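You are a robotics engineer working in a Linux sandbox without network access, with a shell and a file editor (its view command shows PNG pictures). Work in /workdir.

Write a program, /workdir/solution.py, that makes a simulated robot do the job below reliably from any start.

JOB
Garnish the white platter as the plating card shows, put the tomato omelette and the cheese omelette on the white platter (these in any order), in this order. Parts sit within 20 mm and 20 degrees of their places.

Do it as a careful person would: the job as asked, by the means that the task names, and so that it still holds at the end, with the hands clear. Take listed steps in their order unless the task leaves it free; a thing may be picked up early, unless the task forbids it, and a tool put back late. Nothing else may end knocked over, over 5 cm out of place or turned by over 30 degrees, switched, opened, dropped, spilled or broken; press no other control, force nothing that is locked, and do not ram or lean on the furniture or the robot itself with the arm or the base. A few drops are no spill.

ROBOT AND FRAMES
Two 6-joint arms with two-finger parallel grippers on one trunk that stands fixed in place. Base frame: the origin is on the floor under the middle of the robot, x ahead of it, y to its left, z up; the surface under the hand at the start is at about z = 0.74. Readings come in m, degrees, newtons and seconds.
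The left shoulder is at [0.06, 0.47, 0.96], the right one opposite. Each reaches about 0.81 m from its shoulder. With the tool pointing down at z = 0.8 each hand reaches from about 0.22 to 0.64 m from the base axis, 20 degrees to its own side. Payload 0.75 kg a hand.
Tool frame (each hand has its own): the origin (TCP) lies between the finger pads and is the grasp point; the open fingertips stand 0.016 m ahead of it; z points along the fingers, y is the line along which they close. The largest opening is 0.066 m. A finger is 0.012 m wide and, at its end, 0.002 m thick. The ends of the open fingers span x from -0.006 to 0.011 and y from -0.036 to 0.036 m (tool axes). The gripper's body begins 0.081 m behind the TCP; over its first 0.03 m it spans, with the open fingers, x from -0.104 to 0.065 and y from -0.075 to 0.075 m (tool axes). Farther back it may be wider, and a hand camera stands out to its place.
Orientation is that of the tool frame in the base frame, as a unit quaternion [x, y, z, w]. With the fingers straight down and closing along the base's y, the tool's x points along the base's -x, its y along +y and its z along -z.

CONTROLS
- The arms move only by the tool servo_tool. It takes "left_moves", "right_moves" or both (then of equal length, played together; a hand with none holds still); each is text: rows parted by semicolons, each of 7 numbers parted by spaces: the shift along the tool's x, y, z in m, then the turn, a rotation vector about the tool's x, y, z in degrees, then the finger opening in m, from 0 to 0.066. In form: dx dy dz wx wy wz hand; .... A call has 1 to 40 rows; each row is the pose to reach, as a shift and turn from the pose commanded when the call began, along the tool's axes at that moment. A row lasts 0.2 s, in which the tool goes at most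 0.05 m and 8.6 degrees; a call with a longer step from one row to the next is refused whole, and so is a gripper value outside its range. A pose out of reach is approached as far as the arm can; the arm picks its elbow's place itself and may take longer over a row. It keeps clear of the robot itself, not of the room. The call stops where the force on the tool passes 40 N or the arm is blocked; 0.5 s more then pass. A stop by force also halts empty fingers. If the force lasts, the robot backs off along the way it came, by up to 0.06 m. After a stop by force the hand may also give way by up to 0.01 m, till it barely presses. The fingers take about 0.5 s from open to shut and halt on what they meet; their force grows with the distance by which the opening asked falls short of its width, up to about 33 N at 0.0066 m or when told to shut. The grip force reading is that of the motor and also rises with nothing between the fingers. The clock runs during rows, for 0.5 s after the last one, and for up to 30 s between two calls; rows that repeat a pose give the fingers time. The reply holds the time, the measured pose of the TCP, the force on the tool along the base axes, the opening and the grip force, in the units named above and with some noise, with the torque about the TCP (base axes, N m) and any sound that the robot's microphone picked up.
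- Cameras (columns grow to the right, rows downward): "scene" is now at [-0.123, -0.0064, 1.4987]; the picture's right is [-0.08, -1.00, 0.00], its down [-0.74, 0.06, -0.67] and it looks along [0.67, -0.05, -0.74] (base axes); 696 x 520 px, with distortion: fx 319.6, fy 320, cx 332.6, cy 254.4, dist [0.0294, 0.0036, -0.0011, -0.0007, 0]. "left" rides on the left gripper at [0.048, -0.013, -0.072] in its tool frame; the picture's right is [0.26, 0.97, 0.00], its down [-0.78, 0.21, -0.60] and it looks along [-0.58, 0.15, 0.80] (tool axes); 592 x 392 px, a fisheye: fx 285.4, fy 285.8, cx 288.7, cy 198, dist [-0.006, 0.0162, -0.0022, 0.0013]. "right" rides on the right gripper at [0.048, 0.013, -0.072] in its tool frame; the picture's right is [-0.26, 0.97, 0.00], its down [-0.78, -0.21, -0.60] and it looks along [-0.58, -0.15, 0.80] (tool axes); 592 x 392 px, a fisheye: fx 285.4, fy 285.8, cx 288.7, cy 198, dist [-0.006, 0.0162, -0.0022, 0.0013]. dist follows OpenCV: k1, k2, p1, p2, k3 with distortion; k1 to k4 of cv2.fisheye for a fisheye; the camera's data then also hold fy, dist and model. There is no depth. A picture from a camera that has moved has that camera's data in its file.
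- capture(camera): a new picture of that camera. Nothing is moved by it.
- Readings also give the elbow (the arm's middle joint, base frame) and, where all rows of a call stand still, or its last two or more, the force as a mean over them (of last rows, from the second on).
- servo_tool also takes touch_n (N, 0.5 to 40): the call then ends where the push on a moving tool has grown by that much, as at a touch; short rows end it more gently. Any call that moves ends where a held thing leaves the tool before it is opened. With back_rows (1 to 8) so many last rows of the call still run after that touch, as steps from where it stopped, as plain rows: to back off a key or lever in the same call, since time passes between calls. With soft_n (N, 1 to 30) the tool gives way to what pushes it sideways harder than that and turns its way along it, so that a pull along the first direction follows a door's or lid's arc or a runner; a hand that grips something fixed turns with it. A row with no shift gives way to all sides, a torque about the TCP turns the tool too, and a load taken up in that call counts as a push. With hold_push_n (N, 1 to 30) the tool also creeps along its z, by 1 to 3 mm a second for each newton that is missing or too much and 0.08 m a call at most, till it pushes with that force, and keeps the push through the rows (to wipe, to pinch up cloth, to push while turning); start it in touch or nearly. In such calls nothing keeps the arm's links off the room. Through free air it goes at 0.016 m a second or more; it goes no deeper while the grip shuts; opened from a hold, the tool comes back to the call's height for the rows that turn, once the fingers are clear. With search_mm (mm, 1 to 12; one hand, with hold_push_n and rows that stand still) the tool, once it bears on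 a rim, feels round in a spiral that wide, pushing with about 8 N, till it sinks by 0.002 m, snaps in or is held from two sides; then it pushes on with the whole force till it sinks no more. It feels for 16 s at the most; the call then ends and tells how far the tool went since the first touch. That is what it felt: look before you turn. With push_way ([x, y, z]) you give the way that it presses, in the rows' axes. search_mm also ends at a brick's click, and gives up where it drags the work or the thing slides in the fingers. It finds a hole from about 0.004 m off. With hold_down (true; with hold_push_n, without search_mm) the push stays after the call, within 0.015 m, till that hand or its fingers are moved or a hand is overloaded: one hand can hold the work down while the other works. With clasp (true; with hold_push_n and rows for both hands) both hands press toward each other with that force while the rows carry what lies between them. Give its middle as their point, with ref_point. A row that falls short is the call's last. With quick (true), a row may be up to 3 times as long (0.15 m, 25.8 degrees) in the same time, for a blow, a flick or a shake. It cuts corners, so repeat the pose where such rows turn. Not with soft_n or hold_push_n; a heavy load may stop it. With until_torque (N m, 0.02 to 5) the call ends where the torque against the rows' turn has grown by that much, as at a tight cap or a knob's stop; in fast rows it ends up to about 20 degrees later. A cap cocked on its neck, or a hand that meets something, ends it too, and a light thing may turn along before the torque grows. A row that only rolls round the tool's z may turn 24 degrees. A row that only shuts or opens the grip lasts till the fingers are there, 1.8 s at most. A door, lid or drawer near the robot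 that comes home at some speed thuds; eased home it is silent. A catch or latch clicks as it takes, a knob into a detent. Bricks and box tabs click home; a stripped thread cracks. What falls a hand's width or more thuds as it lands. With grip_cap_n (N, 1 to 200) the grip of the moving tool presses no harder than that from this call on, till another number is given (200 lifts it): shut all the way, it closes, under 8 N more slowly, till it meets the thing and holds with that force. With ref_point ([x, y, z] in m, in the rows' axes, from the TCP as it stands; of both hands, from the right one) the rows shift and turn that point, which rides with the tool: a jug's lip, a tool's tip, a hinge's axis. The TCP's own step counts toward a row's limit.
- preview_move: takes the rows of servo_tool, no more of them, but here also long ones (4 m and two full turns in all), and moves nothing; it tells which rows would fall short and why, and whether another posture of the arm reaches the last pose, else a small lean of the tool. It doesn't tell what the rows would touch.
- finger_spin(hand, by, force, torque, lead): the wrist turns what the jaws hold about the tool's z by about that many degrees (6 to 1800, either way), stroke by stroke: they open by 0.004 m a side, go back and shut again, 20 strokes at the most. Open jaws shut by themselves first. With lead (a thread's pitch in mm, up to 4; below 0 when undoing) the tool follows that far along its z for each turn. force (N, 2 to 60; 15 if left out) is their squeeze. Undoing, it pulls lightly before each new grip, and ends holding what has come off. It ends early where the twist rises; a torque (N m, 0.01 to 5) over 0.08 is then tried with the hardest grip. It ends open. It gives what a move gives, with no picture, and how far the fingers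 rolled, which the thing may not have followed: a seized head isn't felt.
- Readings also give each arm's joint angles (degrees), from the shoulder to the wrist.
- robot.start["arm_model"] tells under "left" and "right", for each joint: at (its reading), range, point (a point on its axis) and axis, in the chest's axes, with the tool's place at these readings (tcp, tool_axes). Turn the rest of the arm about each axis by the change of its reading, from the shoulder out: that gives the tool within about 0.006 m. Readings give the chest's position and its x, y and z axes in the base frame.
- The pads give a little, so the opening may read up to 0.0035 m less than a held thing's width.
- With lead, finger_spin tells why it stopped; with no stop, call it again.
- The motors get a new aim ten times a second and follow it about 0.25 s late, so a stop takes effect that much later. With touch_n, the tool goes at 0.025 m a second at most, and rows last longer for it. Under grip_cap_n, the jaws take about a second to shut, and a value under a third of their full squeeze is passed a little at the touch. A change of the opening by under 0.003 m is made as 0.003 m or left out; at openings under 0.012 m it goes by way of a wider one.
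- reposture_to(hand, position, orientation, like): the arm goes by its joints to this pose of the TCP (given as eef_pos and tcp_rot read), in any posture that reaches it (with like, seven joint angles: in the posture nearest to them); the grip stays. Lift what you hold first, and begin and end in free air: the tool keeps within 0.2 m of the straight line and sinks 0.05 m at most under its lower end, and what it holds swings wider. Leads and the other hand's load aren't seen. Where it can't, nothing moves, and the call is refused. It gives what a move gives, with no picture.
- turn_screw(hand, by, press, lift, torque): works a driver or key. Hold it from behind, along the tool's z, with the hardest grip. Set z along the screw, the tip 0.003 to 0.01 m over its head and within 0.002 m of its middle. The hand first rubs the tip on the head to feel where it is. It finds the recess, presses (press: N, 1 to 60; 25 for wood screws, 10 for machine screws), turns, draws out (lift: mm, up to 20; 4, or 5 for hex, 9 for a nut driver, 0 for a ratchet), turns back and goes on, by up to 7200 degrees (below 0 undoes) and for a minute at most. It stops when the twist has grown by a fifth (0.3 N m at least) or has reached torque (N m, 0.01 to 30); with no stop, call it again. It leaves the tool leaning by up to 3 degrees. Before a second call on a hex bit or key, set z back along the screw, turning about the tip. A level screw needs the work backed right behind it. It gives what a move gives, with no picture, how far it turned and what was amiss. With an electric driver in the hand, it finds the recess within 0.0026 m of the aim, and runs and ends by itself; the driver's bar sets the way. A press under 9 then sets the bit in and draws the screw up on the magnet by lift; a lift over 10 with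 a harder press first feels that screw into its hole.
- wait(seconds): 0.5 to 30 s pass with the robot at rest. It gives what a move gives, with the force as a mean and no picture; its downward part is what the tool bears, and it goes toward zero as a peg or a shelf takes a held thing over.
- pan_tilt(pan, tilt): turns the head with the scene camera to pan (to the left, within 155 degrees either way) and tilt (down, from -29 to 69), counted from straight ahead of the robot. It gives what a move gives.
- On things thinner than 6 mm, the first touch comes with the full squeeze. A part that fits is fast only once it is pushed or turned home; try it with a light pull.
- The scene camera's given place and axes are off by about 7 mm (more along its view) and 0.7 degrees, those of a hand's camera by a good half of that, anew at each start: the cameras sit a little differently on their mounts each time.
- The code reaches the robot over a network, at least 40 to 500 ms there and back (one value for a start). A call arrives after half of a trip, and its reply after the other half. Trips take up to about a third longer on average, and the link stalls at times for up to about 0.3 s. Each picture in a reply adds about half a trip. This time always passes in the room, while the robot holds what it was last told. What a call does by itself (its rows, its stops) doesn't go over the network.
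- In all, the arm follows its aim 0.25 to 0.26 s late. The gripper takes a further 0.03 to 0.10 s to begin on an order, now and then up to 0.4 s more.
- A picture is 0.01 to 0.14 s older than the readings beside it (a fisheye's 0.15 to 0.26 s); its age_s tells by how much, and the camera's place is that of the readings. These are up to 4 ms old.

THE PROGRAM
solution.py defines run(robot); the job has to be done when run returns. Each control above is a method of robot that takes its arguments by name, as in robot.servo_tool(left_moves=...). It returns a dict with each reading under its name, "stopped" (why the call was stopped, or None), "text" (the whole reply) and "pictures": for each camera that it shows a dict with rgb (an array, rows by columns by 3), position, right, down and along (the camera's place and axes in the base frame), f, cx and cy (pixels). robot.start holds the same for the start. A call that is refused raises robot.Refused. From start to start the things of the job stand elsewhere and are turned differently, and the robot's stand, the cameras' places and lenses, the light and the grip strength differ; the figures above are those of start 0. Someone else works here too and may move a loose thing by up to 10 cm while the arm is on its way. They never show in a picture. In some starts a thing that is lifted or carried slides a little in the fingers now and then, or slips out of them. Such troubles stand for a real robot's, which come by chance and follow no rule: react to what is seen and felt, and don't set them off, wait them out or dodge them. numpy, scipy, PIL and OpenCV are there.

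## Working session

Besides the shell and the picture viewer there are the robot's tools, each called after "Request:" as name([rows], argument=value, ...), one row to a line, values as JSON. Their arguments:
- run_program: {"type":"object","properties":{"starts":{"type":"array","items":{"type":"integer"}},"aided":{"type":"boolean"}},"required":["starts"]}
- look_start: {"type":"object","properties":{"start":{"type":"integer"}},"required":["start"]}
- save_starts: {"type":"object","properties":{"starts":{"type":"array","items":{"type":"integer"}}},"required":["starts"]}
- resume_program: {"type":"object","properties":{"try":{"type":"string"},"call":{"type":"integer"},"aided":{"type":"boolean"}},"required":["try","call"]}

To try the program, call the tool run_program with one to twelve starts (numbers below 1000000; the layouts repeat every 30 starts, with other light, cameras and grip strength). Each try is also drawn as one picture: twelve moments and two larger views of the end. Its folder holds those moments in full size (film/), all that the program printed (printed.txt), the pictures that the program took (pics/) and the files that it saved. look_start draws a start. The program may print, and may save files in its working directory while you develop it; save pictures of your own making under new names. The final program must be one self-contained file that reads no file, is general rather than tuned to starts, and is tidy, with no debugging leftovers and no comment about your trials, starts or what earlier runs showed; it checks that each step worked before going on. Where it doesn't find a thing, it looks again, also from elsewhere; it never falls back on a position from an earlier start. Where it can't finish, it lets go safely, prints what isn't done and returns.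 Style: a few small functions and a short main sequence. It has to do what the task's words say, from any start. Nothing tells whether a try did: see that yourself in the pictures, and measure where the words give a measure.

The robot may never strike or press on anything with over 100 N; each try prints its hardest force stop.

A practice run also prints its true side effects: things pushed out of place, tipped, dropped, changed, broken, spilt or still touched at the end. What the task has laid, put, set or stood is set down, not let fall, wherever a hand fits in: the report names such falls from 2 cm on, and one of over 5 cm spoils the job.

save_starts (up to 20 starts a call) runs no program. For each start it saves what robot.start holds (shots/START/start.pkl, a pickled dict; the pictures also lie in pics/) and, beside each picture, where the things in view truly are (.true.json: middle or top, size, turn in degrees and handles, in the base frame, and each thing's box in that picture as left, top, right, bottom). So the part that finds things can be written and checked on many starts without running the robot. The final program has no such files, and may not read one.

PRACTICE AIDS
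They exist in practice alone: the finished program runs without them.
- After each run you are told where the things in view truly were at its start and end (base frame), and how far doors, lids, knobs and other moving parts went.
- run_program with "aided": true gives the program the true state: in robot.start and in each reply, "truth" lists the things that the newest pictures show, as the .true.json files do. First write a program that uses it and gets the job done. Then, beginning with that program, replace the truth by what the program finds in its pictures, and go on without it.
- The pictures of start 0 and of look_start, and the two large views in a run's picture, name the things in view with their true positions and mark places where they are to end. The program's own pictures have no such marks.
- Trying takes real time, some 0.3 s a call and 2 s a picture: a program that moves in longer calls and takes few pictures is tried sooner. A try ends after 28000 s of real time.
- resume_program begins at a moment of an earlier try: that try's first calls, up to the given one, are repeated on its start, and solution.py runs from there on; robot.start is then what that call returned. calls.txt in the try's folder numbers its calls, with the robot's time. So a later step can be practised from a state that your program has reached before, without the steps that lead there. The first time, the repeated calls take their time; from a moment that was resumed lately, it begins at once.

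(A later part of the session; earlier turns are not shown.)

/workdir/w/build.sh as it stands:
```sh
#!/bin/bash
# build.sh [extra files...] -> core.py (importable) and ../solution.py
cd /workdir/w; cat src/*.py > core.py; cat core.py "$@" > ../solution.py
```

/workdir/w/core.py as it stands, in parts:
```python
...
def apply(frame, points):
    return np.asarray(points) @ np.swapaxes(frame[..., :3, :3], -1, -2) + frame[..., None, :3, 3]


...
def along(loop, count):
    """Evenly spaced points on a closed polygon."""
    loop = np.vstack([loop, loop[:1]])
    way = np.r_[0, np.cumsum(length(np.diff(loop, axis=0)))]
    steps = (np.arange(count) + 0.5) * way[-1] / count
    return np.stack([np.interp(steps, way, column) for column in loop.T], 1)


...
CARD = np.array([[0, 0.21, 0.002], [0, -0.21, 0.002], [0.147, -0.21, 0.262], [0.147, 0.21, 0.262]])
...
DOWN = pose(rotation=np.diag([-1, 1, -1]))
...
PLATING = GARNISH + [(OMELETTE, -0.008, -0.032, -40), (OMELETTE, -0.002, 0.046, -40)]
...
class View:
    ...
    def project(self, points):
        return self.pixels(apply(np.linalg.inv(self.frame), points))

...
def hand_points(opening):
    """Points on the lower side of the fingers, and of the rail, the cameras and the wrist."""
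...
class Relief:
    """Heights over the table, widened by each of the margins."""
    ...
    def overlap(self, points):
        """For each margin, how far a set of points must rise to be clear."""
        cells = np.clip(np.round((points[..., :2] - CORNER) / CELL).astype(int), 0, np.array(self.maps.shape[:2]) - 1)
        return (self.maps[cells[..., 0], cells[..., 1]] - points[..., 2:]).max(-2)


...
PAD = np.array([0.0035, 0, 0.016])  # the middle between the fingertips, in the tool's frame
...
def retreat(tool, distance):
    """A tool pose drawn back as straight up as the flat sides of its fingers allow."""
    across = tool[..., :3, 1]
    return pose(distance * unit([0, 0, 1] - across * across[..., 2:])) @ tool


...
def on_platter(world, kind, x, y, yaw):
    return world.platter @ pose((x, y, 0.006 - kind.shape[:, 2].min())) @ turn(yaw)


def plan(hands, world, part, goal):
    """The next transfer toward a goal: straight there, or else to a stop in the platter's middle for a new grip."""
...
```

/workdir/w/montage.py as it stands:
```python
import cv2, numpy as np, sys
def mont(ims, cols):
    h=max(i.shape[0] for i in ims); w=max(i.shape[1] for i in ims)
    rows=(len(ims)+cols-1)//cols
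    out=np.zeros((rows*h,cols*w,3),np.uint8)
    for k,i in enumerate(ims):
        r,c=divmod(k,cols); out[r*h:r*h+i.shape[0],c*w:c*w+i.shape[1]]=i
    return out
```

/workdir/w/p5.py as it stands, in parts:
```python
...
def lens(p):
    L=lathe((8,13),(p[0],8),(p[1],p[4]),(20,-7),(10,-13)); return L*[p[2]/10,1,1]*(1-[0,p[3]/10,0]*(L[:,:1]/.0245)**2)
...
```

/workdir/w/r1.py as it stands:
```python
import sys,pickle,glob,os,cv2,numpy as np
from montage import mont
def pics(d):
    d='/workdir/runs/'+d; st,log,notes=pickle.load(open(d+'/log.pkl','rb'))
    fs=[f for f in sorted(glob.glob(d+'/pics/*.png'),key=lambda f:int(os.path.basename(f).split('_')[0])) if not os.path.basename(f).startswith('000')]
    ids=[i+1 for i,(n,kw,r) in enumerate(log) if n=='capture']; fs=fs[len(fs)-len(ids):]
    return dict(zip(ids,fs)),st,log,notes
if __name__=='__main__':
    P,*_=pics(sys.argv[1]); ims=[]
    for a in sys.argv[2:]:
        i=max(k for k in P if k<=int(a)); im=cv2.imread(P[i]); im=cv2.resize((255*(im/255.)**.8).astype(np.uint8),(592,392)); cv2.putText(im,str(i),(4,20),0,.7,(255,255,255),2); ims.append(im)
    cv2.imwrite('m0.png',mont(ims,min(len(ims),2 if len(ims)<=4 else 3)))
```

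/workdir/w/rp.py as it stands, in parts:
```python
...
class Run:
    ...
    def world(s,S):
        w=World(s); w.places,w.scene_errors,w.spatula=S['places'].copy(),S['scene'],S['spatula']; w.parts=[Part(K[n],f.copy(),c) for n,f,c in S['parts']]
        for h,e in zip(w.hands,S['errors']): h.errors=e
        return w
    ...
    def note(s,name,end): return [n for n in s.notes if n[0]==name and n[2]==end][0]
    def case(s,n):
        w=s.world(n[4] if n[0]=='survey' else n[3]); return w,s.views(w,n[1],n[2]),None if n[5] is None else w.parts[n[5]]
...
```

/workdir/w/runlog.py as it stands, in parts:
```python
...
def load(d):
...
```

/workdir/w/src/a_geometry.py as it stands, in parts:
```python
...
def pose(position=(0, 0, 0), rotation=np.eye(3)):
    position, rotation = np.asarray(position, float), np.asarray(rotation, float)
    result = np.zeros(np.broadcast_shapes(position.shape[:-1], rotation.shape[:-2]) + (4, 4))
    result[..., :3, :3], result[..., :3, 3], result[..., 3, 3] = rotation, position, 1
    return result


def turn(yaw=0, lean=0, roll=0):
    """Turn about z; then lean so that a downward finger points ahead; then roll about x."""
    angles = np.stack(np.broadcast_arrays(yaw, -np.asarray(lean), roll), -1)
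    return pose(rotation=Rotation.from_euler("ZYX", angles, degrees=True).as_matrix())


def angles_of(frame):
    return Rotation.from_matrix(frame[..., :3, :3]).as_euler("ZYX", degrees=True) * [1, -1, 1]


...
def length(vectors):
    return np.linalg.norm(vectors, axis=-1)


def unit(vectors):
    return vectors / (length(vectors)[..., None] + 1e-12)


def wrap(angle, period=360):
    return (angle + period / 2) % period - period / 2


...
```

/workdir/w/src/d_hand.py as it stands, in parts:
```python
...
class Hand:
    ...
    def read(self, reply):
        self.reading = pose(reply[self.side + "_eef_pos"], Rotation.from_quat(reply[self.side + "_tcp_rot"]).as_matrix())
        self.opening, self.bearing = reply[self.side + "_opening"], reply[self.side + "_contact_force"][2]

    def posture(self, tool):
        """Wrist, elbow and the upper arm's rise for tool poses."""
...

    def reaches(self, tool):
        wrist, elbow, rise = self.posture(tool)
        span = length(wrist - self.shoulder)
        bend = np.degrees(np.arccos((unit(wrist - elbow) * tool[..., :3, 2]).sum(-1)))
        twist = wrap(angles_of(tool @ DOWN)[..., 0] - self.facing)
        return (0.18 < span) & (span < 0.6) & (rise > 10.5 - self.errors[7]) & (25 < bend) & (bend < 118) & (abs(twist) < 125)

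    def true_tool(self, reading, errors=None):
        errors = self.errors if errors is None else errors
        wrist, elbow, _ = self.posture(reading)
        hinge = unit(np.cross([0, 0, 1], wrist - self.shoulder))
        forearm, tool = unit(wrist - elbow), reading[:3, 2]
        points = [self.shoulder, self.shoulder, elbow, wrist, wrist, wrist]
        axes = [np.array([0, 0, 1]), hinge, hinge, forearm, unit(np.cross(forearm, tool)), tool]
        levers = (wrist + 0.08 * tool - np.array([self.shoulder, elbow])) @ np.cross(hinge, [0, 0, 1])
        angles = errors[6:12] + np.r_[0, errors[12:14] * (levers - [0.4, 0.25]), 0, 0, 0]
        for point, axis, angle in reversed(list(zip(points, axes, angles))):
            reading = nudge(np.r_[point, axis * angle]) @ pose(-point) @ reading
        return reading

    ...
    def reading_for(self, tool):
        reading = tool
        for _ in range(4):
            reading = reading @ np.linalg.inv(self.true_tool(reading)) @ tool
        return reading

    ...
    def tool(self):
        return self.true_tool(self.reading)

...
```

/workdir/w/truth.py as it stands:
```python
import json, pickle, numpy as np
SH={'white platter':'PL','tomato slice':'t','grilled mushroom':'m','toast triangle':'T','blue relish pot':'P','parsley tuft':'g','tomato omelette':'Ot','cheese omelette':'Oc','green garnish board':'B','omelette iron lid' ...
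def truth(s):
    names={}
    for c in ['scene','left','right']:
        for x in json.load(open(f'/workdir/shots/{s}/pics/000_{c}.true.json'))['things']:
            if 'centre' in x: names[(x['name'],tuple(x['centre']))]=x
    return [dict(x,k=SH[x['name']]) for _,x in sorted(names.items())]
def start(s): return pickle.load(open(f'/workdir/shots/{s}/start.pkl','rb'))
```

Request:
run_program(starts=[61,62,63,65], aided=true)

```text
start 61: the program ran to its end; ended at 923 s after 494 calls; force stops 0; side effects: none; picture: runs/013_start61/film.png
truly, at the start (base frame, m): white platter middle [0.407, -0.017, 0.748], turned -94.0 degrees; tomato slice middle [0.33, -0.305, 0.758], turned -90.0 degrees; tomato slice middle [0.62, -0.516, 0.746], turned -179.0 degrees; tomato slice middle [0.29, -0.409, 0.756], turned 26.0 degrees; tomato slice middle [0.777, -0.362, 0.746], turned -126.0 degrees; grilled mushroom middle [0.304, -0.503, 0.75], turned -84.0 degrees; grilled mushroom middle [0.399, -0.238, 0.75], turned -33.0 degrees; grilled mushroom middle [0.362, -0.499, 0.75], turned -87.0 degrees; toast triangle middle [0.514, -0.533, 0.747], turned 137.0 degrees; toast triangle middle [0.582, -0.288, 0.759], turned -110.0 degrees; blue relish pot middle [0.471, -0.308, 0.765], turned -163.0 degrees; parsley tuft middle [0.4, -0.316, 0.763], turned 71.0 degrees; tomato omelette middle [0.455, 0.296, 0.787]; white platter top [0.407, -0.017, 0.746], turned -94.0 degrees; cheese omelette middle [0.455, 0.193, 0.788]; omelette iron lid middle [0.559, 0.245, 0.876], turned to 104.0 degrees (shut 0.0, open 104.0)
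truly, at the end (base frame, m): white platter middle [0.407, -0.016, 0.748], turned -94.0 degrees; tomato slice middle [0.442, 0.096, 0.752], turned -37.0 degrees; tomato slice middle [0.491, 0.09, 0.752], turned -91.0 degrees; tomato slice middle [0.29, -0.409, 0.756], turned 26.0 degrees; tomato slice middle [0.777, -0.362, 0.746], turned -126.0 degrees; grilled mushroom middle [0.304, -0.503, 0.75], turned -84.0 degrees; grilled mushroom middle [0.399, -0.238, 0.75], turned -33.0 degrees; grilled mushroom middle [0.362, -0.499, 0.75], turned -87.0 degrees; toast triangle middle [0.514, -0.533, 0.747], turned 137.0 degrees; toast triangle middle [0.582, -0.288, 0.759], turned -111.0 degrees; blue relish pot middle [0.471, -0.308, 0.765], turned -163.0 degrees; parsley tuft middle [0.4, -0.316, 0.763], turned 71.0 degrees; tomato omelette middle [0.455, 0.296, 0.787]; white platter top [0.407, -0.016, 0.746], turned -94.0 degrees; cheese omelette middle [0.455, 0.193, 0.788]; stoneware mixing bowl middle [0.42, 0.65, 0.945], turned 90.0 degrees
truly, parts that move: omelette iron lid turns from 0 (shut) to 104 (open) degrees: 104 at the start, 104 to 104 on the way, 104 at the end
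Stopped: no tomato slice could be brought to its place
Not done: tomato slice at (-0.025, 0.113) on the platter
Not done: tomato slice at (-0.075, 0.113) on the platter
Not done: toast triangle at (0.0805, 0.04) on the platter
Not done: toast triangle at (0.0805, -0.04) on the platter
Not done: relish pot at (0.0705, -0.112) on the platter
Not done: mushroom at (0.0155, -0.117) on the platter
Not done: mushroom at (-0.0315, -0.117) on the platter
Not done: mushroom at (-0.0785, -0.117) on the platter
Not done: parsley tuft at (-0.0855, 0) on the platter
Not done: omelette at (-0.008, -0.032) on the platter
Not done: omelette at (-0.002, 0.046) on the platter
calls 494 {'survey': 9, 'pick_up': 7, 'put_down': 2} 654s

start 62: the program ran to its end; ended at 986 s after 492 calls; force stops 0; side effects: none; picture: runs/013_start62/film.png
truly, at the start (base frame, m): white platter middle [0.415, -0.076, 0.748], turned -87.0 degrees; tomato slice middle [0.322, -0.531, 0.746], turned 18.0 degrees; tomato slice middle [0.314, -0.348, 0.758], turned 71.0 degrees; tomato slice middle [0.329, -0.445, 0.758], turned 0.0 degrees; tomato slice middle [0.402, -0.356, 0.758], turned -53.0 degrees; grilled mushroom middle [0.487, -0.328, 0.762], turned 122.0 degrees; grilled mushroom middle [0.435, -0.443, 0.762], turned -97.0 degrees; grilled mushroom middle [0.577, -0.531, 0.75], turned -158.0 degrees; toast triangle middle [0.524, -0.458, 0.759], turned -8.0 degrees; toast triangle middle [0.649, -0.378, 0.747], turned 111.0 degrees; blue relish pot middle [0.419, -0.535, 0.753], turned 154.0 degrees; parsley tuft middle [0.517, -0.52, 0.751], turned 131.0 degrees; tomato omelette middle [0.455, 0.296, 0.787]; white platter top [0.415, -0.076, 0.746], turned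 -87.0 degrees; cheese omelette middle [0.455, 0.193, 0.788]; omelette iron lid middle [0.559, 0.245, 0.876], turned to 104.0 degrees (shut 0.0, open 104.0)
truly, at the end (base frame, m): white platter middle [0.415, -0.076, 0.748], turned -87.0 degrees; tomato slice middle [0.333, 0.032, 0.752], turned -16.0 degrees; tomato slice middle [0.435, 0.039, 0.752], turned 136.0 degrees; tomato slice middle [0.385, 0.036, 0.752], turned -37.0 degrees; tomato slice middle [0.484, 0.041, 0.752], turned -76.0 degrees; grilled mushroom middle [0.437, -0.193, 0.756], turned 125.0 degrees; grilled mushroom middle [0.389, -0.196, 0.756], turned -87.0 degrees; grilled mushroom middle [0.343, -0.197, 0.756], turned -170.0 degrees; toast triangle middle [0.495, -0.112, 0.753], turned 93.0 degrees; toast triangle middle [0.491, -0.033, 0.753], turned 88.0 degrees; blue relish pot middle [0.492, -0.184, 0.759], turned 140.0 degrees; parsley tuft middle [0.329, -0.082, 0.757], turned 105.0 degrees; tomato omelette middle [0.41, -0.03, 0.757]; white platter top [0.415, -0.076, 0.746], turned -87.0 degrees; cheese omelette middle [0.407, -0.109, 0.758]; stoneware mixing bowl middle [0.42, 0.65, 0.945], turned 90.0 degrees
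truly, parts that move: omelette iron lid turns from 0 (shut) to 104 (open) degrees: 104 at the start, 104 to 104 on the way, 104 at the end
calls 492 {'survey': 3, 'pick_up': 13, 'put_down': 13} 621s

start 63: the program ran to its end; ended at 1128 s after 599 calls; force stops 0; side effects: none; picture: runs/013_start63/film.png
truly, at the start (base frame, m): white platter middle [0.42, -0.07, 0.748], turned -90.0 degrees; tomato slice middle [0.606, -0.394, 0.753], turned -5.0 degrees; tomato slice middle [0.317, -0.539, 0.746], turned 110.0 degrees; tomato slice middle [0.272, -0.424, 0.758], turned -64.0 degrees; tomato slice middle [0.324, -0.462, 0.758], turned -89.0 degrees; grilled mushroom middle [0.4, -0.33, 0.762], turned 137.0 degrees; grilled mushroom middle [0.381, -0.545, 0.75], turned -10.0 degrees; grilled mushroom middle [0.568, -0.534, 0.75], turned -85.0 degrees; toast triangle middle [0.49, -0.445, 0.759], turned -106.0 degrees; toast triangle middle [0.566, -0.303, 0.759], turned 139.0 degrees; blue relish pot middle [0.485, -0.54, 0.753], turned 58.0 degrees; parsley tuft middle [0.646, -0.476, 0.751], turned 48.0 degrees; tomato omelette middle [0.455, 0.297, 0.787]; white platter top [0.42, -0.07, 0.746], turned -90.0 degrees; cheese omelette middle [0.455, 0.193, 0.788]; green garnish board middle [0.432, -0.381, 0.746], turned -91.0 degrees
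truly, at the end (base frame, m): white platter middle [0.42, -0.07, 0.748], turned -90.0 degrees; tomato slice middle [0.494, 0.043, 0.752], turned 41.0 degrees; tomato slice middle [0.345, 0.045, 0.752], turned 59.0 degrees; tomato slice middle [0.444, 0.045, 0.752], turned -156.0 degrees; tomato slice middle [0.399, 0.048, 0.752], turned -149.0 degrees; grilled mushroom middle [0.437, -0.185, 0.756], turned 139.0 degrees; grilled mushroom middle [0.387, -0.187, 0.756], turned 9.0 degrees; grilled mushroom middle [0.341, -0.185, 0.756], turned -87.0 degrees; toast triangle middle [0.498, -0.111, 0.753], turned 90.0 degrees; toast triangle middle [0.499, -0.03, 0.753], turned 89.0 degrees; blue relish pot middle [0.492, -0.18, 0.759], turned 62.0 degrees; parsley tuft middle [0.336, -0.07, 0.757], turned 34.0 degrees; tomato omelette middle [0.414, -0.026, 0.757]; white platter top [0.42, -0.07, 0.746], turned -90.0 degrees; cheese omelette middle [0.407, -0.1, 0.758]; stoneware mixing bowl middle [0.42, 0.65, 0.945], turned 90.0 degrees
truly, parts that move: omelette iron lid turns from 0 (shut) to 104 (open) degrees: 104 at the start, 104 to 104 on the way, 104 at the end
calls 599 {'survey': 5, 'pick_up': 14, 'put_down': 13} 729s

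start 65: the program ran to its end; ended at 915 s after 479 calls; force stops 0; side effects: none; picture: runs/013_start65/film.png
truly, at the start (base frame, m): white platter middle [0.42, -0.07, 0.748], turned -90.0 degrees; tomato slice middle [0.313, -0.316, 0.758], turned 166.0 degrees; tomato slice middle [0.303, -0.554, 0.746], turned -109.0 degrees; tomato slice middle [0.27, -0.396, 0.755], turned 66.0 degrees; tomato slice middle [0.382, -0.299, 0.758], turned -68.0 degrees; grilled mushroom middle [0.344, -0.379, 0.762], turned -173.0 degrees; grilled mushroom middle [0.555, -0.536, 0.75], turned -54.0 degrees; grilled mushroom middle [0.497, -0.434, 0.762], turned -103.0 degrees; toast triangle middle [0.424, -0.529, 0.747], turned 17.0 degrees; toast triangle middle [0.55, -0.296, 0.759], turned -108.0 degrees; blue relish pot middle [0.347, -0.439, 0.765], turned -10.0 degrees; parsley tuft middle [0.608, -0.382, 0.757], turned 150.0 degrees; tomato omelette middle [0.455, 0.296, 0.787]; white platter top [0.42, -0.07, 0.746], turned -90.0 degrees; cheese omelette middle [0.455, 0.193, 0.788]; green garnish board middle [0.436, -0.366, 0.746], turned -88.0 degrees
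truly, at the end (base frame, m): white platter middle [0.42, -0.07, 0.748], turned -90.0 degrees; tomato slice middle [0.444, 0.043, 0.752], turned -138.0 degrees; tomato slice middle [0.345, 0.042, 0.752], turned -160.0 degrees; tomato slice middle [0.398, 0.04, 0.752], turned -13.0 degrees; tomato slice middle [0.495, 0.043, 0.752], turned -7.0 degrees; grilled mushroom middle [0.435, -0.187, 0.756], turned -160.0 degrees; grilled mushroom middle [0.342, -0.187, 0.756], turned -46.0 degrees; grilled mushroom middle [0.391, -0.187, 0.756], turned -94.0 degrees; toast triangle middle [0.499, -0.111, 0.753], turned 89.0 degrees; toast triangle middle [0.499, -0.03, 0.753], turned 90.0 degrees; blue relish pot middle [0.491, -0.183, 0.759], turned -35.0 degrees; parsley tuft middle [0.331, -0.064, 0.757], turned 124.0 degrees; tomato omelette middle [0.415, -0.025, 0.757]; white platter top [0.42, -0.07, 0.746], turned -90.0 degrees; cheese omelette middle [0.409, -0.105, 0.757]; stoneware mixing bowl middle [0.42, 0.65, 0.945], turned 90.0 degrees
truly, parts that move: omelette iron lid turns from 0 (shut) to 104 (open) degrees: 104 at the start, 104 to 104 on the way, 104 at the end
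calls 479 {'survey': 3, 'pick_up': 13, 'put_down': 13} 585s
```

```bash
cd /workdir/runs; grep -v settle 013_start61/trace.txt | cut -c1-135 | head -36; sed -n '/pick False/{x;p;x;q}; H' 013_start61/trace.txt | tail -5; echo; grep -v settle 013_start63/trace.txt | grep -B3 -E "False|neighbour|NONE" | cut -c1-135; grep -hE "False|neighbour|NONE" 013_start6[25]/trace.txt
```

```text
  39 SURVEY 13 [ 0.4116 -0.0134 -3.818 ] rel0.91 par0.87 tom1.00 tom0.92 tom0.96 tom0.83 ome0.68 ome0.75 toa0.96 toa0.90 mus0.79 mus0.7
  43 inspect tomato slice True 0.90 [ 336 -302  760] t0 y0
  43   plan r c2.2 pick [ 331 -302  774] [ 0 40  0] o63 | place [41 40  0] o53 goal [494  94 752] t0 y41
  49     hover 1.00 [ 0.2 -0.8 -0.8]
  52   pick False open 63.0 width 43.2
  90 SURVEY 13 [ 0.411  -0.0121 -3.9508] rel0.64 par0.92 tom0.94 tom1.01 tom0.89 tom0.88 ome0.68 ome0.67 toa0.93 toa0.82 mus0.86 mus0.8
  94 inspect tomato slice True 0.81 [ 785 -352  748] t0 y2
  94   plan NONE
 132 SURVEY 13 [ 0.4114 -0.0128 -3.9193] rel0.82 par0.84 tom1.03 tom0.94 tom0.79 tom0.80 ome0.71 ome0.77 toa0.91 toa0.92 mus0.75 mus0.7
 136 inspect tomato slice True 0.93 [ 297 -407  758] t20 y0
 136   plan r c3.7 pick [ 296 -412  771] [147  27 -20] o63 | place [41 40  0] o53 goal [494  95 752] t0 y41
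 138   pick False open 62.0 width 43.2
 176 SURVEY 13 [ 0.4108 -0.0128 -4.0028] rel0.76 par0.88 tom1.01 tom0.89 tom1.01 tom0.83 ome0.72 ome0.72 toa0.92 toa0.86 mus0.76 mus0.7
 180 inspect tomato slice True 0.99 [ 627 -509  748] t0 y-1
 180   plan r c2.5 pick [ 624 -505  762] [-47  40   0] o63 | place [41 40  0] o53 goal [494  95 752] t0 y40
 186     hover 0.92 [-0.5 -0.  -0.3]
 193   pick True open 37.5 width 43.2
 201   put True
 206 inspect tomato slice True 0.97 [494  95 751] t0 y45
 211 inspect tomato slice True 0.98 [ 335 -302  759] t0 y0
 211   plan r c1.9 pick [ 332 -301  773] [-15  32   0] o63 | place [41 32  0] o53 goal [444  98 752] t0 y40
 215     hover 0.89 [-0.6 -0.  -0. ]
 225   pick True open 39.3 width 43.2
 234   put True
 239 inspect tomato slice True 0.80 [444 101 752] t0 y39
 244 inspect tomato slice True 0.93 [ 296 -406  757] t19 y5
 244   plan r c2.8 pick [ 293 -410  771] [135  22 -19] o63 | place [41 32  0] o53 goal [394 102 752] t0 y40
 250     hover 0.64 [ 0.8  0.9 -0.2]
 253   pick False open 63.0 width 43.2
 291 SURVEY 13 [ 0.4118 -0.0142 -4.1631] rel0.61 par0.75 tom0.97 tom0.85 tom0.72 tom0.85 ome0.69 ome0.70 toa0.92 toa0.83 mus0.88 mus0.7
 295 inspect tomato slice True 0.81 [ 785 -355  747] t0 y-2
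 295   plan NONE
 337 SURVEY 13 [ 0.4116 -0.0126 -3.9257] rel0.81 par0.78 tom0.79 tom0.78 tom0.76 tom0.83 ome0.72 ome0.76 toa0.93 toa0.93 mus0.76 mus0.7
 341 inspect tomato slice True 0.88 [ 296 -407  757] t19 y4
 341   plan r c2.8 pick [ 293 -410  771] [134  23 -19] o63 | place [41 32  0] o53 goal [394 102 752] t0 y41
 347     hover 0.64 [0.7 0.5 0. ]
  43 inspect tomato slice True 0.90 [ 336 -302  760] t0 y0
  43   plan r c2.2 pick [ 331 -302  774] [ 0 40  0] o63 | place [41 40  0] o53 goal [494  94 752] t0 y41
  48       settle 4 [ 7.1 29.2  8.2] lead [ -1.2 -30.5  -3.9] o63.0
  49     hover 1.00 [ 0.2 -0.8 -0.8]
  50       settle 1 [ 3.2 28.8 30.6] lead [0. 0. 0.] o63.0

 107 inspect tomato slice True 0.84 [ 319 -465  760] t0 y6
 107   plan r c0.8 pick [ 319 -465  775] [67 16  0] o63 | place [29 16  0] o53 goal [397  38 752] t0 y29
 110     hover 0.97 [-0.3 -0.4 -0.7]
 116   pick False open 63.6 width 43.2
--
 491     hover 0.87 [1.7 0.3 0.5]
 503   pick True open 26.9 width 52.0
 514   put True
 518 inspect omelette False 0.76 [418 -27 759] t0 y-70
```

```bash
cd /workdir/w; python3 - <<'E'
import pickle,numpy as np
def J(d,a,b):
    st,log,notes=pickle.load(open('/workdir/runs/'+d+'/log.pkl','rb'))
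    for i in range(a,b+1):
        n,kw,r=log[i-1]
        if n=='servo_tool': print(i,r['right_eef_pos'],r['right_contact_force'],r['right_joint angles'],r['right_opening'],r['stopped'],[l for l in r['text'].split('\n') if ':' not in l or 'short' in l or 'reach' in l][:2])
J('013_start61',42,52); J('013_start61',137,138); J('013_start61',245,253); J('013_start63',108,116)
st,log,notes=pickle.load(open('/workdir/runs/013_start61/log.pkl','rb'))
print([ (j['range']) for j in st['arm_model']['right']['joints']] if 'joints' in st['arm_model']['right'] else st['arm_model']['right'])
E
sed -n '/^ 107 /,/^ 116 /p' ../runs/013_start63/trace.txt | cut -c1-120; python3 r1.py 013_start63 516 518
```

```text
42 [0.3242, -0.3142, 0.8154] [-2.4, -1.7, 1.3] [26.6, 8.2, 0.0, 133.5, 10.9, 33.6, -54.4] 0.066 None []
44 [0.3349, -0.2739, 0.8128] [1.8, 1.6, -0.7] [38.0, 7.2, 0.0, 142.4, -48.2, 5.6, 50.4] 0.063 None ["right hand out of reach, approached as far as the arm can: row 7 (row 7: the arm can't take that pose from this posture; short by 0.003 m and 6.0 degrees)"]
45 [0.3392, -0.2778, 0.8133] [1.8, 0.9, -1.0] [36.6, 7.2, 0.0, 142.5, -46.4, 4.8, 46.6] 0.063 None []
46 [0.3393, -0.2779, 0.8133] [2.0, 1.9, -0.3] [36.5, 7.2, 0.0, 142.6, -47.2, 4.6, 47.2] 0.063 None []
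47 [0.3383, -0.2791, 0.8126] [1.0, 0.6, -1.0] [36.5, 7.2, 0.0, 142.9, -50.6, 4.4, 50.9] 0.063 None []
48 [0.3382, -0.2791, 0.8125] [1.0, 1.4, -0.4] [36.5, 7.2, 0.0, 142.9, -50.6, 4.4, 50.9] 0.063 None []
50 [0.3374, -0.2799, 0.8075] [0.4, -0.1, -0.7] [36.4, 8.2, 0.0, 143.4, -74.7, 3.5, 75.8] 0.063 None ["right hand out of reach, approached as far as the arm can: row 2 (row 2: the arm can't take that pose from this posture; short by 0.007 m and 0.0 degrees)"]
51 [0.3373, -0.28, 0.8073] [-0.9, 1.4, 0.4] [36.4, 8.2, 0.0, 143.5, -75.9, 3.5, 76.3] 0.063 None []
52 [0.3372, -0.3009, 0.8124] [1.3, -0.3, 1.3] [49.7, 11.4, 0.0, 148.5, -107.0, 32.2, 144.1] 0.063 None []
137 [0.2908, -0.4111, 0.8233] [-2.9, 0.6, 0.6] [-8.7, 8.5, 0.0, 139.1, 35.7, 52.8, -174.8] 0.062 None ['right hand out of reach, approached as far as the arm can: row 16 (row 16: joint 6 at its end (1 is at the shoulder); short by 0.011 m and 7.0 degrees)']
138 [0.291, -0.412, 0.8229] [1.1, 0.8, 1.6] [-8.8, 8.6, 0.0, 139.1, 35.7, 52.7, -175.4] 0.062 None ['right hand out of reach, approached as far as the arm can: row 2 (row 2: joint 6 at its end (1 is at the shoulder); short by 0.006 m and 0.0 degrees)']
245 [0.2767, -0.4131, 0.8212] [-2.8, 0.0, 1.2] [-9.4, 3.7, 0.0, 146.0, 39.5, 46.1, -174.8] 0.063 None ['right hand out of reach, approached as far as the arm can: row 15 (row 15: joint 6 at its end (1 is at the shoulder); short by 0.006 m and 4.0 degrees)']
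246 [0.2785, -0.4147, 0.8153] [-2.6, -0.3, 1.6] [-9.6, 5.4, 0.0, 145.5, 39.6, 45.4, -175.3] 0.063 None []
247 [0.2788, -0.4147, 0.8152] [-1.3, 0.4, 1.2] [-9.6, 5.4, 0.0, 145.4, 39.6, 45.4, -175.2] 0.063 None []
248 [0.2788, -0.4147, 0.8152] [1.1, -1.1, -0.2] [-9.5, 5.4, 0.0, 145.4, 39.6, 45.4, -175.3] 0.063 None []
249 [0.2788, -0.4146, 0.8152] [-0.4, -0.5, -1.8] [-9.5, 5.4, 0.0, 145.4, 39.6, 45.4, -175.3] 0.063 None []
251 [0.2795, -0.4128, 0.8124] [-2.0, -0.5, 1.4] [-9.1, 6.2, 0.0, 145.4, 40.3, 44.7, -175.6] 0.063 None ['right hand out of reach, approached as far as the arm can: row 2 (row 2: joint 6 at its end (1 is at the shoulder); short by 0.01 m and 0.0 degrees)']
252 [0.2795, -0.4127, 0.8124] [-1.2, -0.7, 1.1] [-9.0, 6.2, 0.0, 145.4, 40.3, 44.7, -175.6] 0.063 None []
253 [0.2794, -0.4124, 0.8123] [-1.9, -0.2, 1.0] [-8.9, 6.2, 0.0, 145.4, 40.3, 44.7, -175.6] 0.063 None ['right hand out of reach, approached as far as the arm can: row 1 (row 1: joint 6 at its end (1 is at the shoulder); short by 0.004 m and 2.0 degrees)']
108 [0.3236, -0.461, 0.8119] [-2.5, 1.1, 1.0] [-10.4, 3.7, 0.0, 143.7, 32.7, 31.6, -104.9] 0.0629 None []
109 [0.3242, -0.464, 0.8109] [-2.8, 0.8, 0.3] [-11.1, 4.1, 0.0, 143.4, 32.5, 31.7, -105.3] 0.0629 None []
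111 [0.3274, -0.4645, 0.7834] [1.1, -0.4, 1.7] [-11.1, 10.5, 0.0, 143.6, 40.0, 26.3, -114.2] 0.0629 None []
112 [0.3248, -0.4654, 0.7825] [1.5, 0.4, 1.2] [-11.4, 10.5, 0.0, 144.0, 40.4, 26.2, -114.9] 0.0629 None []
113 [0.3237, -0.4665, 0.7756] [1.2, -0.2, 2.3] [-11.8, 12.0, 0.0, 144.4, 43.1, 24.8, -118.2] 0.0629 None []
114 [0.3235, -0.467, 0.7745] [-0.4, 0.6, 0.4] [-11.5, 12.1, 0.0, 144.5, 42.7, 24.1, -117.8] 0.0 None []
115 [0.3223, -0.4672, 0.7739] [-0.7, 0.5, -0.1] [-11.5, 12.1, 0.0, 144.5, 41.9, 24.2, -117.1] 0.0636 None []
116 [0.3206, -0.4613, 0.8071] [0.2, 0.6, -3.8] [-10.4, 4.7, 0.0, 143.8, 32.4, 31.3, -105.1] 0.0636 None []
{'at': [41.26, 10.3, 0.0, 89.12, -0.02, 81.45, 41.06], 'range': [[-175.0, 175.0], [-104.0, 70.0], [0.0, 0.0], [2.0, 178.0], [-175.0, 175.0], [-105.0, 126.0], [-175.0, 175.0]], 'point': [[0.06, -0.47, -0.0481], [0.06, -0.47, 0.0], [0.06, -0.47, 0.0], [0.1444, -0.396, 0.2845], [0.2927, -0.2658, 0.2518], [0.3668, -0.2008, 0.2354], [0.3656, -0.2019, 0.1307]], 'axis': [[0.0, 0.0, 1.0], [-0.6595, 0.7517, 0.0], [0.0, 0.0, 0.0], [-0.6595, 0.7517, 0.0], [0.7415, 0.6506, -0.1638], [-0.6596, 0.7516, -0.0004], [-0.0113, -0.0104, -0.9999]], 'slides': [False, False, False, False, False, False, False], 'tcp': [0.3647, -0.2029, 0.0357], 'tool_axes': [[-0.9999, -0.0028, 0.0105], [-0.0029, 0.9999, -0.0104], [-0.0105, -0.0104, -0.9999]]}
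 107 inspect tomato slice True 0.84 [ 319 -465  760] t0 y6
 107   plan r c0.8 pick [ 319 -465  775] [67 16  0] o63 | place [29 16  0] o53 goal [397  38 752] t0 y29
 109       settle 1 [0.1 0.1 0.2] lead [ 0.4 -3.1 -1.4] o62.9
 110     hover 0.97 [-0.3 -0.4 -0.7]
 112       settle 2 [0.8 0.2 0.6] lead [-3.1 -3.9 -3.2] o62.9
 113       settle 1 [-0.3 -0.6  0.8] lead [-2.7 -3.1 -3.9] o62.9
 116   pick False open 63.6 width 43.2
```

View /workdir/w/m0.png

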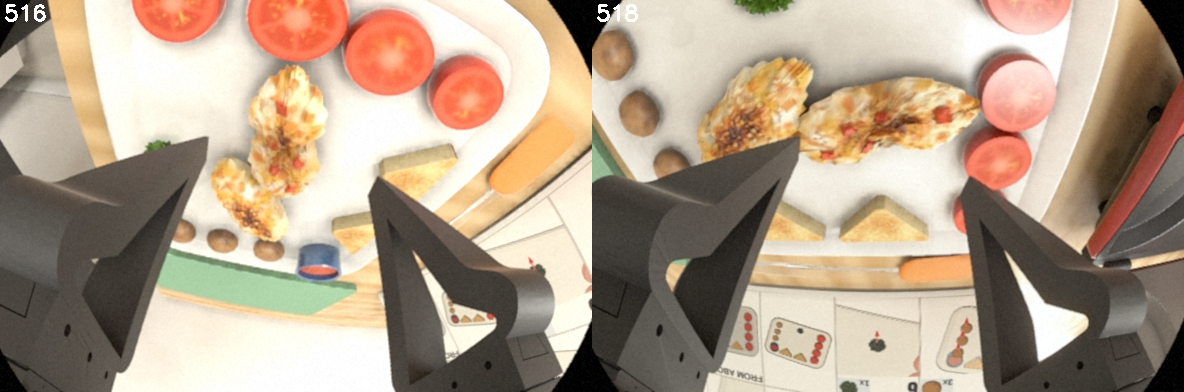

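```bash
cd /workdir/w; cat > s3.py <<'E'
from rp import *
R=Run('013_start61'); w,vs,p=R.case(R.note('inspect',94)); print(w.places.round(3)); print(apply(w.card,CARD).round(3))
w2,sv,_=R.case(R.note('survey',90)); ims=[]
for v in vs+[sv[0],sv[10]]:
    im=v.lens['rgb'][...,::-1].copy()
    for q in v.project(apply(w.card,along(CARD,200))):
        if abs(q).max()<2000: cv2.circle(im,tuple(q.astype(int)),1,(255,0,255),-1)
    ims.append(im[:392,-592:])
cv2.imwrite('m0.png',mont(ims,2))
R=Run('013_start63')
for i in (109,111,112,113,114): print(i,[x['centre'] for x in R.log[i-1][2]['truth'] if x['name']=='tomato slice' and x['centre'][1]<-.3])
E
python3 s3.py
```

```text
[[ 0.411 -0.012 -3.951]
 [ 0.462 -0.369  0.576]
 [ 0.651 -0.073 -0.328]
 [ 0.456  0.251  0.545]]
[[ 0.652  0.137  0.742]
 [ 0.65  -0.283  0.742]
 [ 0.797 -0.284  1.002]
 [ 0.799  0.136  1.002]]
109 [[0.317, -0.539, 0.746], [0.324, -0.462, 0.758]]
111 [[0.317, -0.539, 0.746], [0.372, -0.434, 0.758]]
112 [[0.317, -0.539, 0.746], [0.372, -0.434, 0.758]]
113 [[0.317, -0.539, 0.746], [0.372, -0.434, 0.758]]
114 [[0.317, -0.539, 0.746], [0.372, -0.434, 0.758]]
```

View /workdir/w/m0.png

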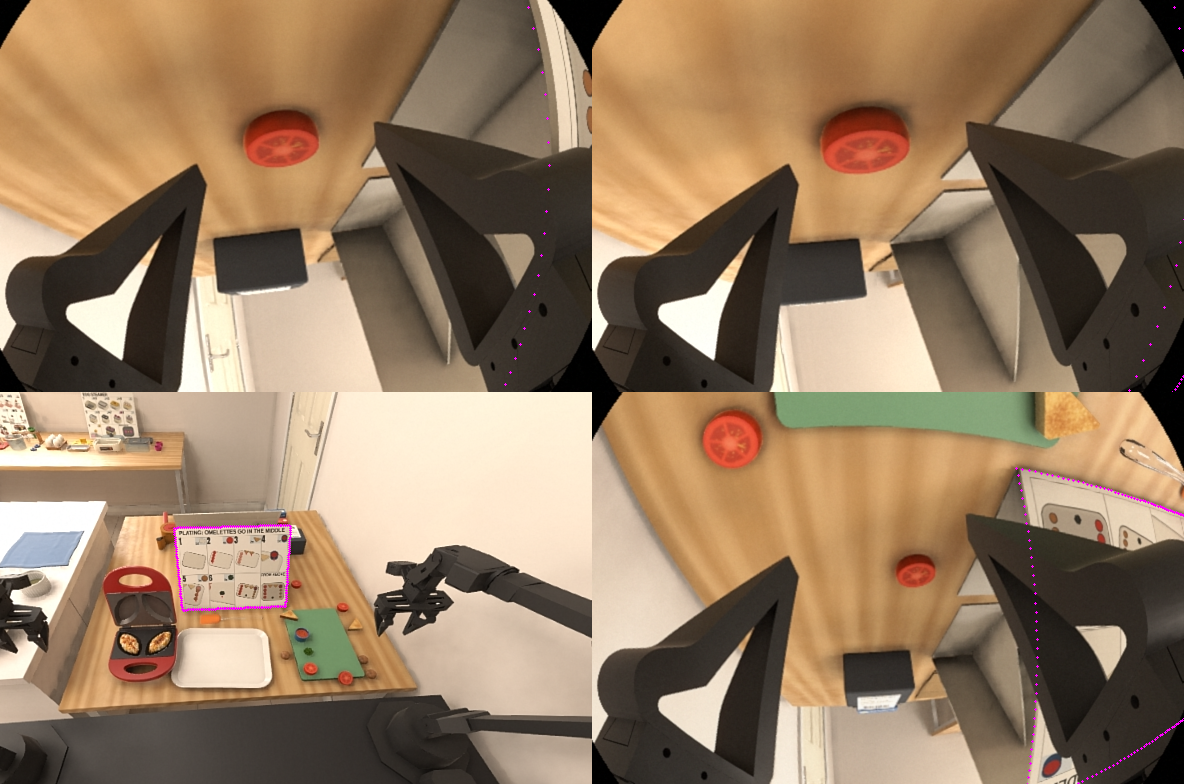

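```bash
cd /workdir/w; python3 - <<'E'
p='src/d_hand.py'; s=open(p).read()
a=s.index("    def reaches("); b=s.index("    def true_tool(")
s=s[:a]+'''    def reaches(self, tool):
        """Whether tool poses leave each joint some room, with the wrist bent well away from straight."""
        wrist, elbow, rise = self.posture(tool)
        span, forearm = length(wrist - self.shoulder), unit(wrist - elbow)
        hinge = unit(np.cross(forearm, tool[..., :3, 2]))
        bend, roll = angle_between(forearm, tool[..., :3, 2]), angle_between(hinge, np.cross([0, 0, 1], wrist - self.shoulder))
        spin, twist = angle_between(hinge, tool[..., :3, 1]), wrap(angles_of(tool @ DOWN)[..., 0] - self.facing)
        rise = rise + self.errors[7] + self.errors[12] * (span - 0.33)
        return (0.18 < span) & (span < 0.6) & (rise > 9.5) & (20 < bend) & (bend < 118) & (roll < 70) & (spin < 155) & (abs(twist) < 135)

'''+s[b:]
open(p,'w').write(s)
p='src/a_geometry.py'; s=open(p).read()
s=s.replace("def wrap(","""def angle_between(first, second):
    return np.degrees(np.arccos(np.clip((unit(first) * unit(second)).sum(-1), -1, 1)))


def wrap(""")
open(p,'w').write(s)
E
./build.sh dev_tail.py; cat > s4.py <<'E'
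from rp import *
R=Run('013_start61'); n=R.note('inspect',94); w=R.world(n[4]); p=w.parts[n[5]]; h=w.hands[1]; rel=Relief(w,without=p); print(h.errors.round(3))
for yaw in (0,15,30):
  for lean in (40,44,48,52):
    t=pose(p.centre)@turn(yaw,lean)@DOWN@pose(np.array([0,0,.002])-PAD); wr,el,rise=h.posture(t); rd=h.reading_for(t); f,b=hand_points(.06)
    print(yaw,lean,'span %.3f rise %.1f read rise %.1f span %.3f'%(length(wr-h.shoulder),rise,h.posture(rd)[2],length(h.posture(rd)[0]-h.shoulder)),h.reaches(t),h.reaches(retreat(t,.035)),(rel.overlap(apply(t,f))*1000).round(1),(rel.overlap(apply(t,b))*1000).round(1))
print(plan(w.hands,w,p,on_platter(w,*PLATING[0])).cost)
E
python3 s4.py
```

```text
[-1.000e-03  1.000e-03 -3.000e-03  3.100e-02  5.640e-01 -1.680e-01
  8.000e-03 -3.470e-01  1.050e-01  2.115e+00 -2.217e+00  4.027e+00
 -9.000e-03  3.330e-01]
0 40 span 0.604 rise 0.4 read rise 0.0 span 0.604 False False [130.3 133.8 140.7 151.2] [ 98.6 102.1 109.1 119.5]
0 44 span 0.594 rise 6.1 read rise 5.7 span 0.594 False True [124.8 128.3 135.2 145.7] [ 90.1  93.6 100.5 111. ]
0 48 span 0.584 rise 8.6 read rise 8.3 span 0.585 False True [119.6 123.1 130.  140.5] [ 82.   85.5  92.4 102.9]
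0 52 span 0.576 rise 10.1 read rise 9.7 span 0.577 False False [114.7 118.2 125.2 135.6] [74.3 77.8 84.8 95.2]
15 40 span 0.603 rise 1.6 read rise 1.3 span 0.603 False False [ -3.1  -3.1  -3.1 116.4] [67.4 70.9 77.8 88.3]
15 44 span 0.592 rise 6.7 read rise 6.3 span 0.592 False True [ -2.9  -2.9  -2.9 110.9] [58.9 62.4 69.3 79.8]
15 48 span 0.583 rise 9.2 read rise 8.8 span 0.583 False True [ -2.7  -2.7  -2.7 102.2] [50.8 54.3 61.2 71.7]
15 52 span 0.575 rise 10.5 read rise 10.2 span 0.575 False False [-2.6 -2.6 -2.6 97.3] [-9.9 43.1 50.1 60.5]
30 40 span 0.612 rise -4.3 read rise -4.6 span 0.612 False False [-3.1 -3.1 -3.1 -3.1] [-31.4 -31.4 -31.4  46.5]
30 44 span 0.603 rise 0.2 read rise -0.1 span 0.603 False False [-2.9 -2.9 -2.9 -2.9] [-24.3 -24.3 -24.3 -24.3]
30 48 span 0.595 rise 4.6 read rise 4.2 span 0.595 False False [-2.7 -2.7 -2.7 -2.7] [-17.1 -17.1 -17.1 -17.1]
30 52 span 0.587 rise 6.5 read rise 6.2 span 0.588 False True [-2.6 -2.6 -2.6 -2.6] [-9.9 -9.9 -9.9 -9.9]
inf
```

```bash
cd /workdir/w; python3 - <<'E'
import pickle,glob,numpy as np
from truth import truth
for f in sorted(glob.glob('/tmp/S_*.pkl')): p=pickle.load(open(f,'rb'))[0]; print(f[-6:-4],p[0].round(3),p[2].round(3),p[3].round(3))
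for s in range(30):
    o=[(x['k'],x['centre'][:2],round(float(np.hypot(x['centre'][0]-.06,x['centre'][1]+.47)),3),x['tilt'],x['yaw'] if x['k']=='T' else '') for x in truth(s) if x['k'] in 'tmTPg' and (np.hypot(x['centre'][0]-.06,x['centre'][1]+.47)>.66 or x['centre'][0]>.6 and x['centre'][1]>-.33)]
    if o: print(s,o)
E
```

```text
34 [ 0.4   -0.068  0.792] [ 0.647 -0.088  1.4  ] [0.45  0.254 1.184]
54 [ 0.505 -0.062  2.988] [ 0.748 -0.104 -0.483] [ 0.562  0.244 -0.366]
37 [ 0.397 -0.067  1.008] [ 0.649 -0.085 -0.95 ] [0.453 0.247 0.655]
41 [ 0.413 -0.025  3.793] [ 0.643 -0.092  0.799] [0.45  0.251 1.153]
42 [ 0.409 -0.079 -0.958] [ 0.643 -0.102 -0.097] [0.454 0.244 0.122]
46 [ 0.392 -0.075  0.806] [ 0.644 -0.051 -0.142] [0.454 0.242 0.154]
47 [ 0.395 -0.07   0.668] [ 0.644 -0.102 -0.026] [0.453 0.242 0.307]
49 [ 0.471 -0.068  0.491] [ 0.703 -0.128 -0.1  ] [0.503 0.248 0.539]
51 [ 0.407 -0.08   0.196] [ 0.644 -0.1   -0.074] [0.455 0.245 0.107]
53 [ 0.419 -0.072  0.307] [ 0.645 -0.1   -0.11 ] [0.456 0.243 0.029]
59 [ 0.459 -0.06  -4.713] [ 0.695 -0.108 -0.886] [ 0.51   0.239 -0.64 ]
60 [ 0.507 -0.074  1.637] [ 0.743 -0.113  0.384] [0.552 0.247 0.324]
0 [('g', [0.775, -0.396], 0.719, 0, '')]
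1 [('t', [0.777, -0.362], 0.725, 0, '')]
9 [('m', [0.607, -0.288], 0.576, 0, '')]
12 [('g', [0.602, -0.209], 0.602, 0, '')]
14 [('t', [0.742, -0.366], 0.69, 0, '')]
16 [('g', [0.63, -0.158], 0.65, 180, '')]
19 [('m', [0.649, -0.228], 0.637, 0, ''), ('g', [0.732, -0.397], 0.676, 0, ''), ('t', [0.774, -0.5], 0.715, 0, '')]
24 [('g', [0.741, -0.457], 0.681, 0, ''), ('t', [0.619, -0.297], 0.585, 0, '')]
29 [('m', [0.64, -0.146], 0.664, 1, ''), ('g', [0.648, -0.299], 0.612, 0, '')]
```

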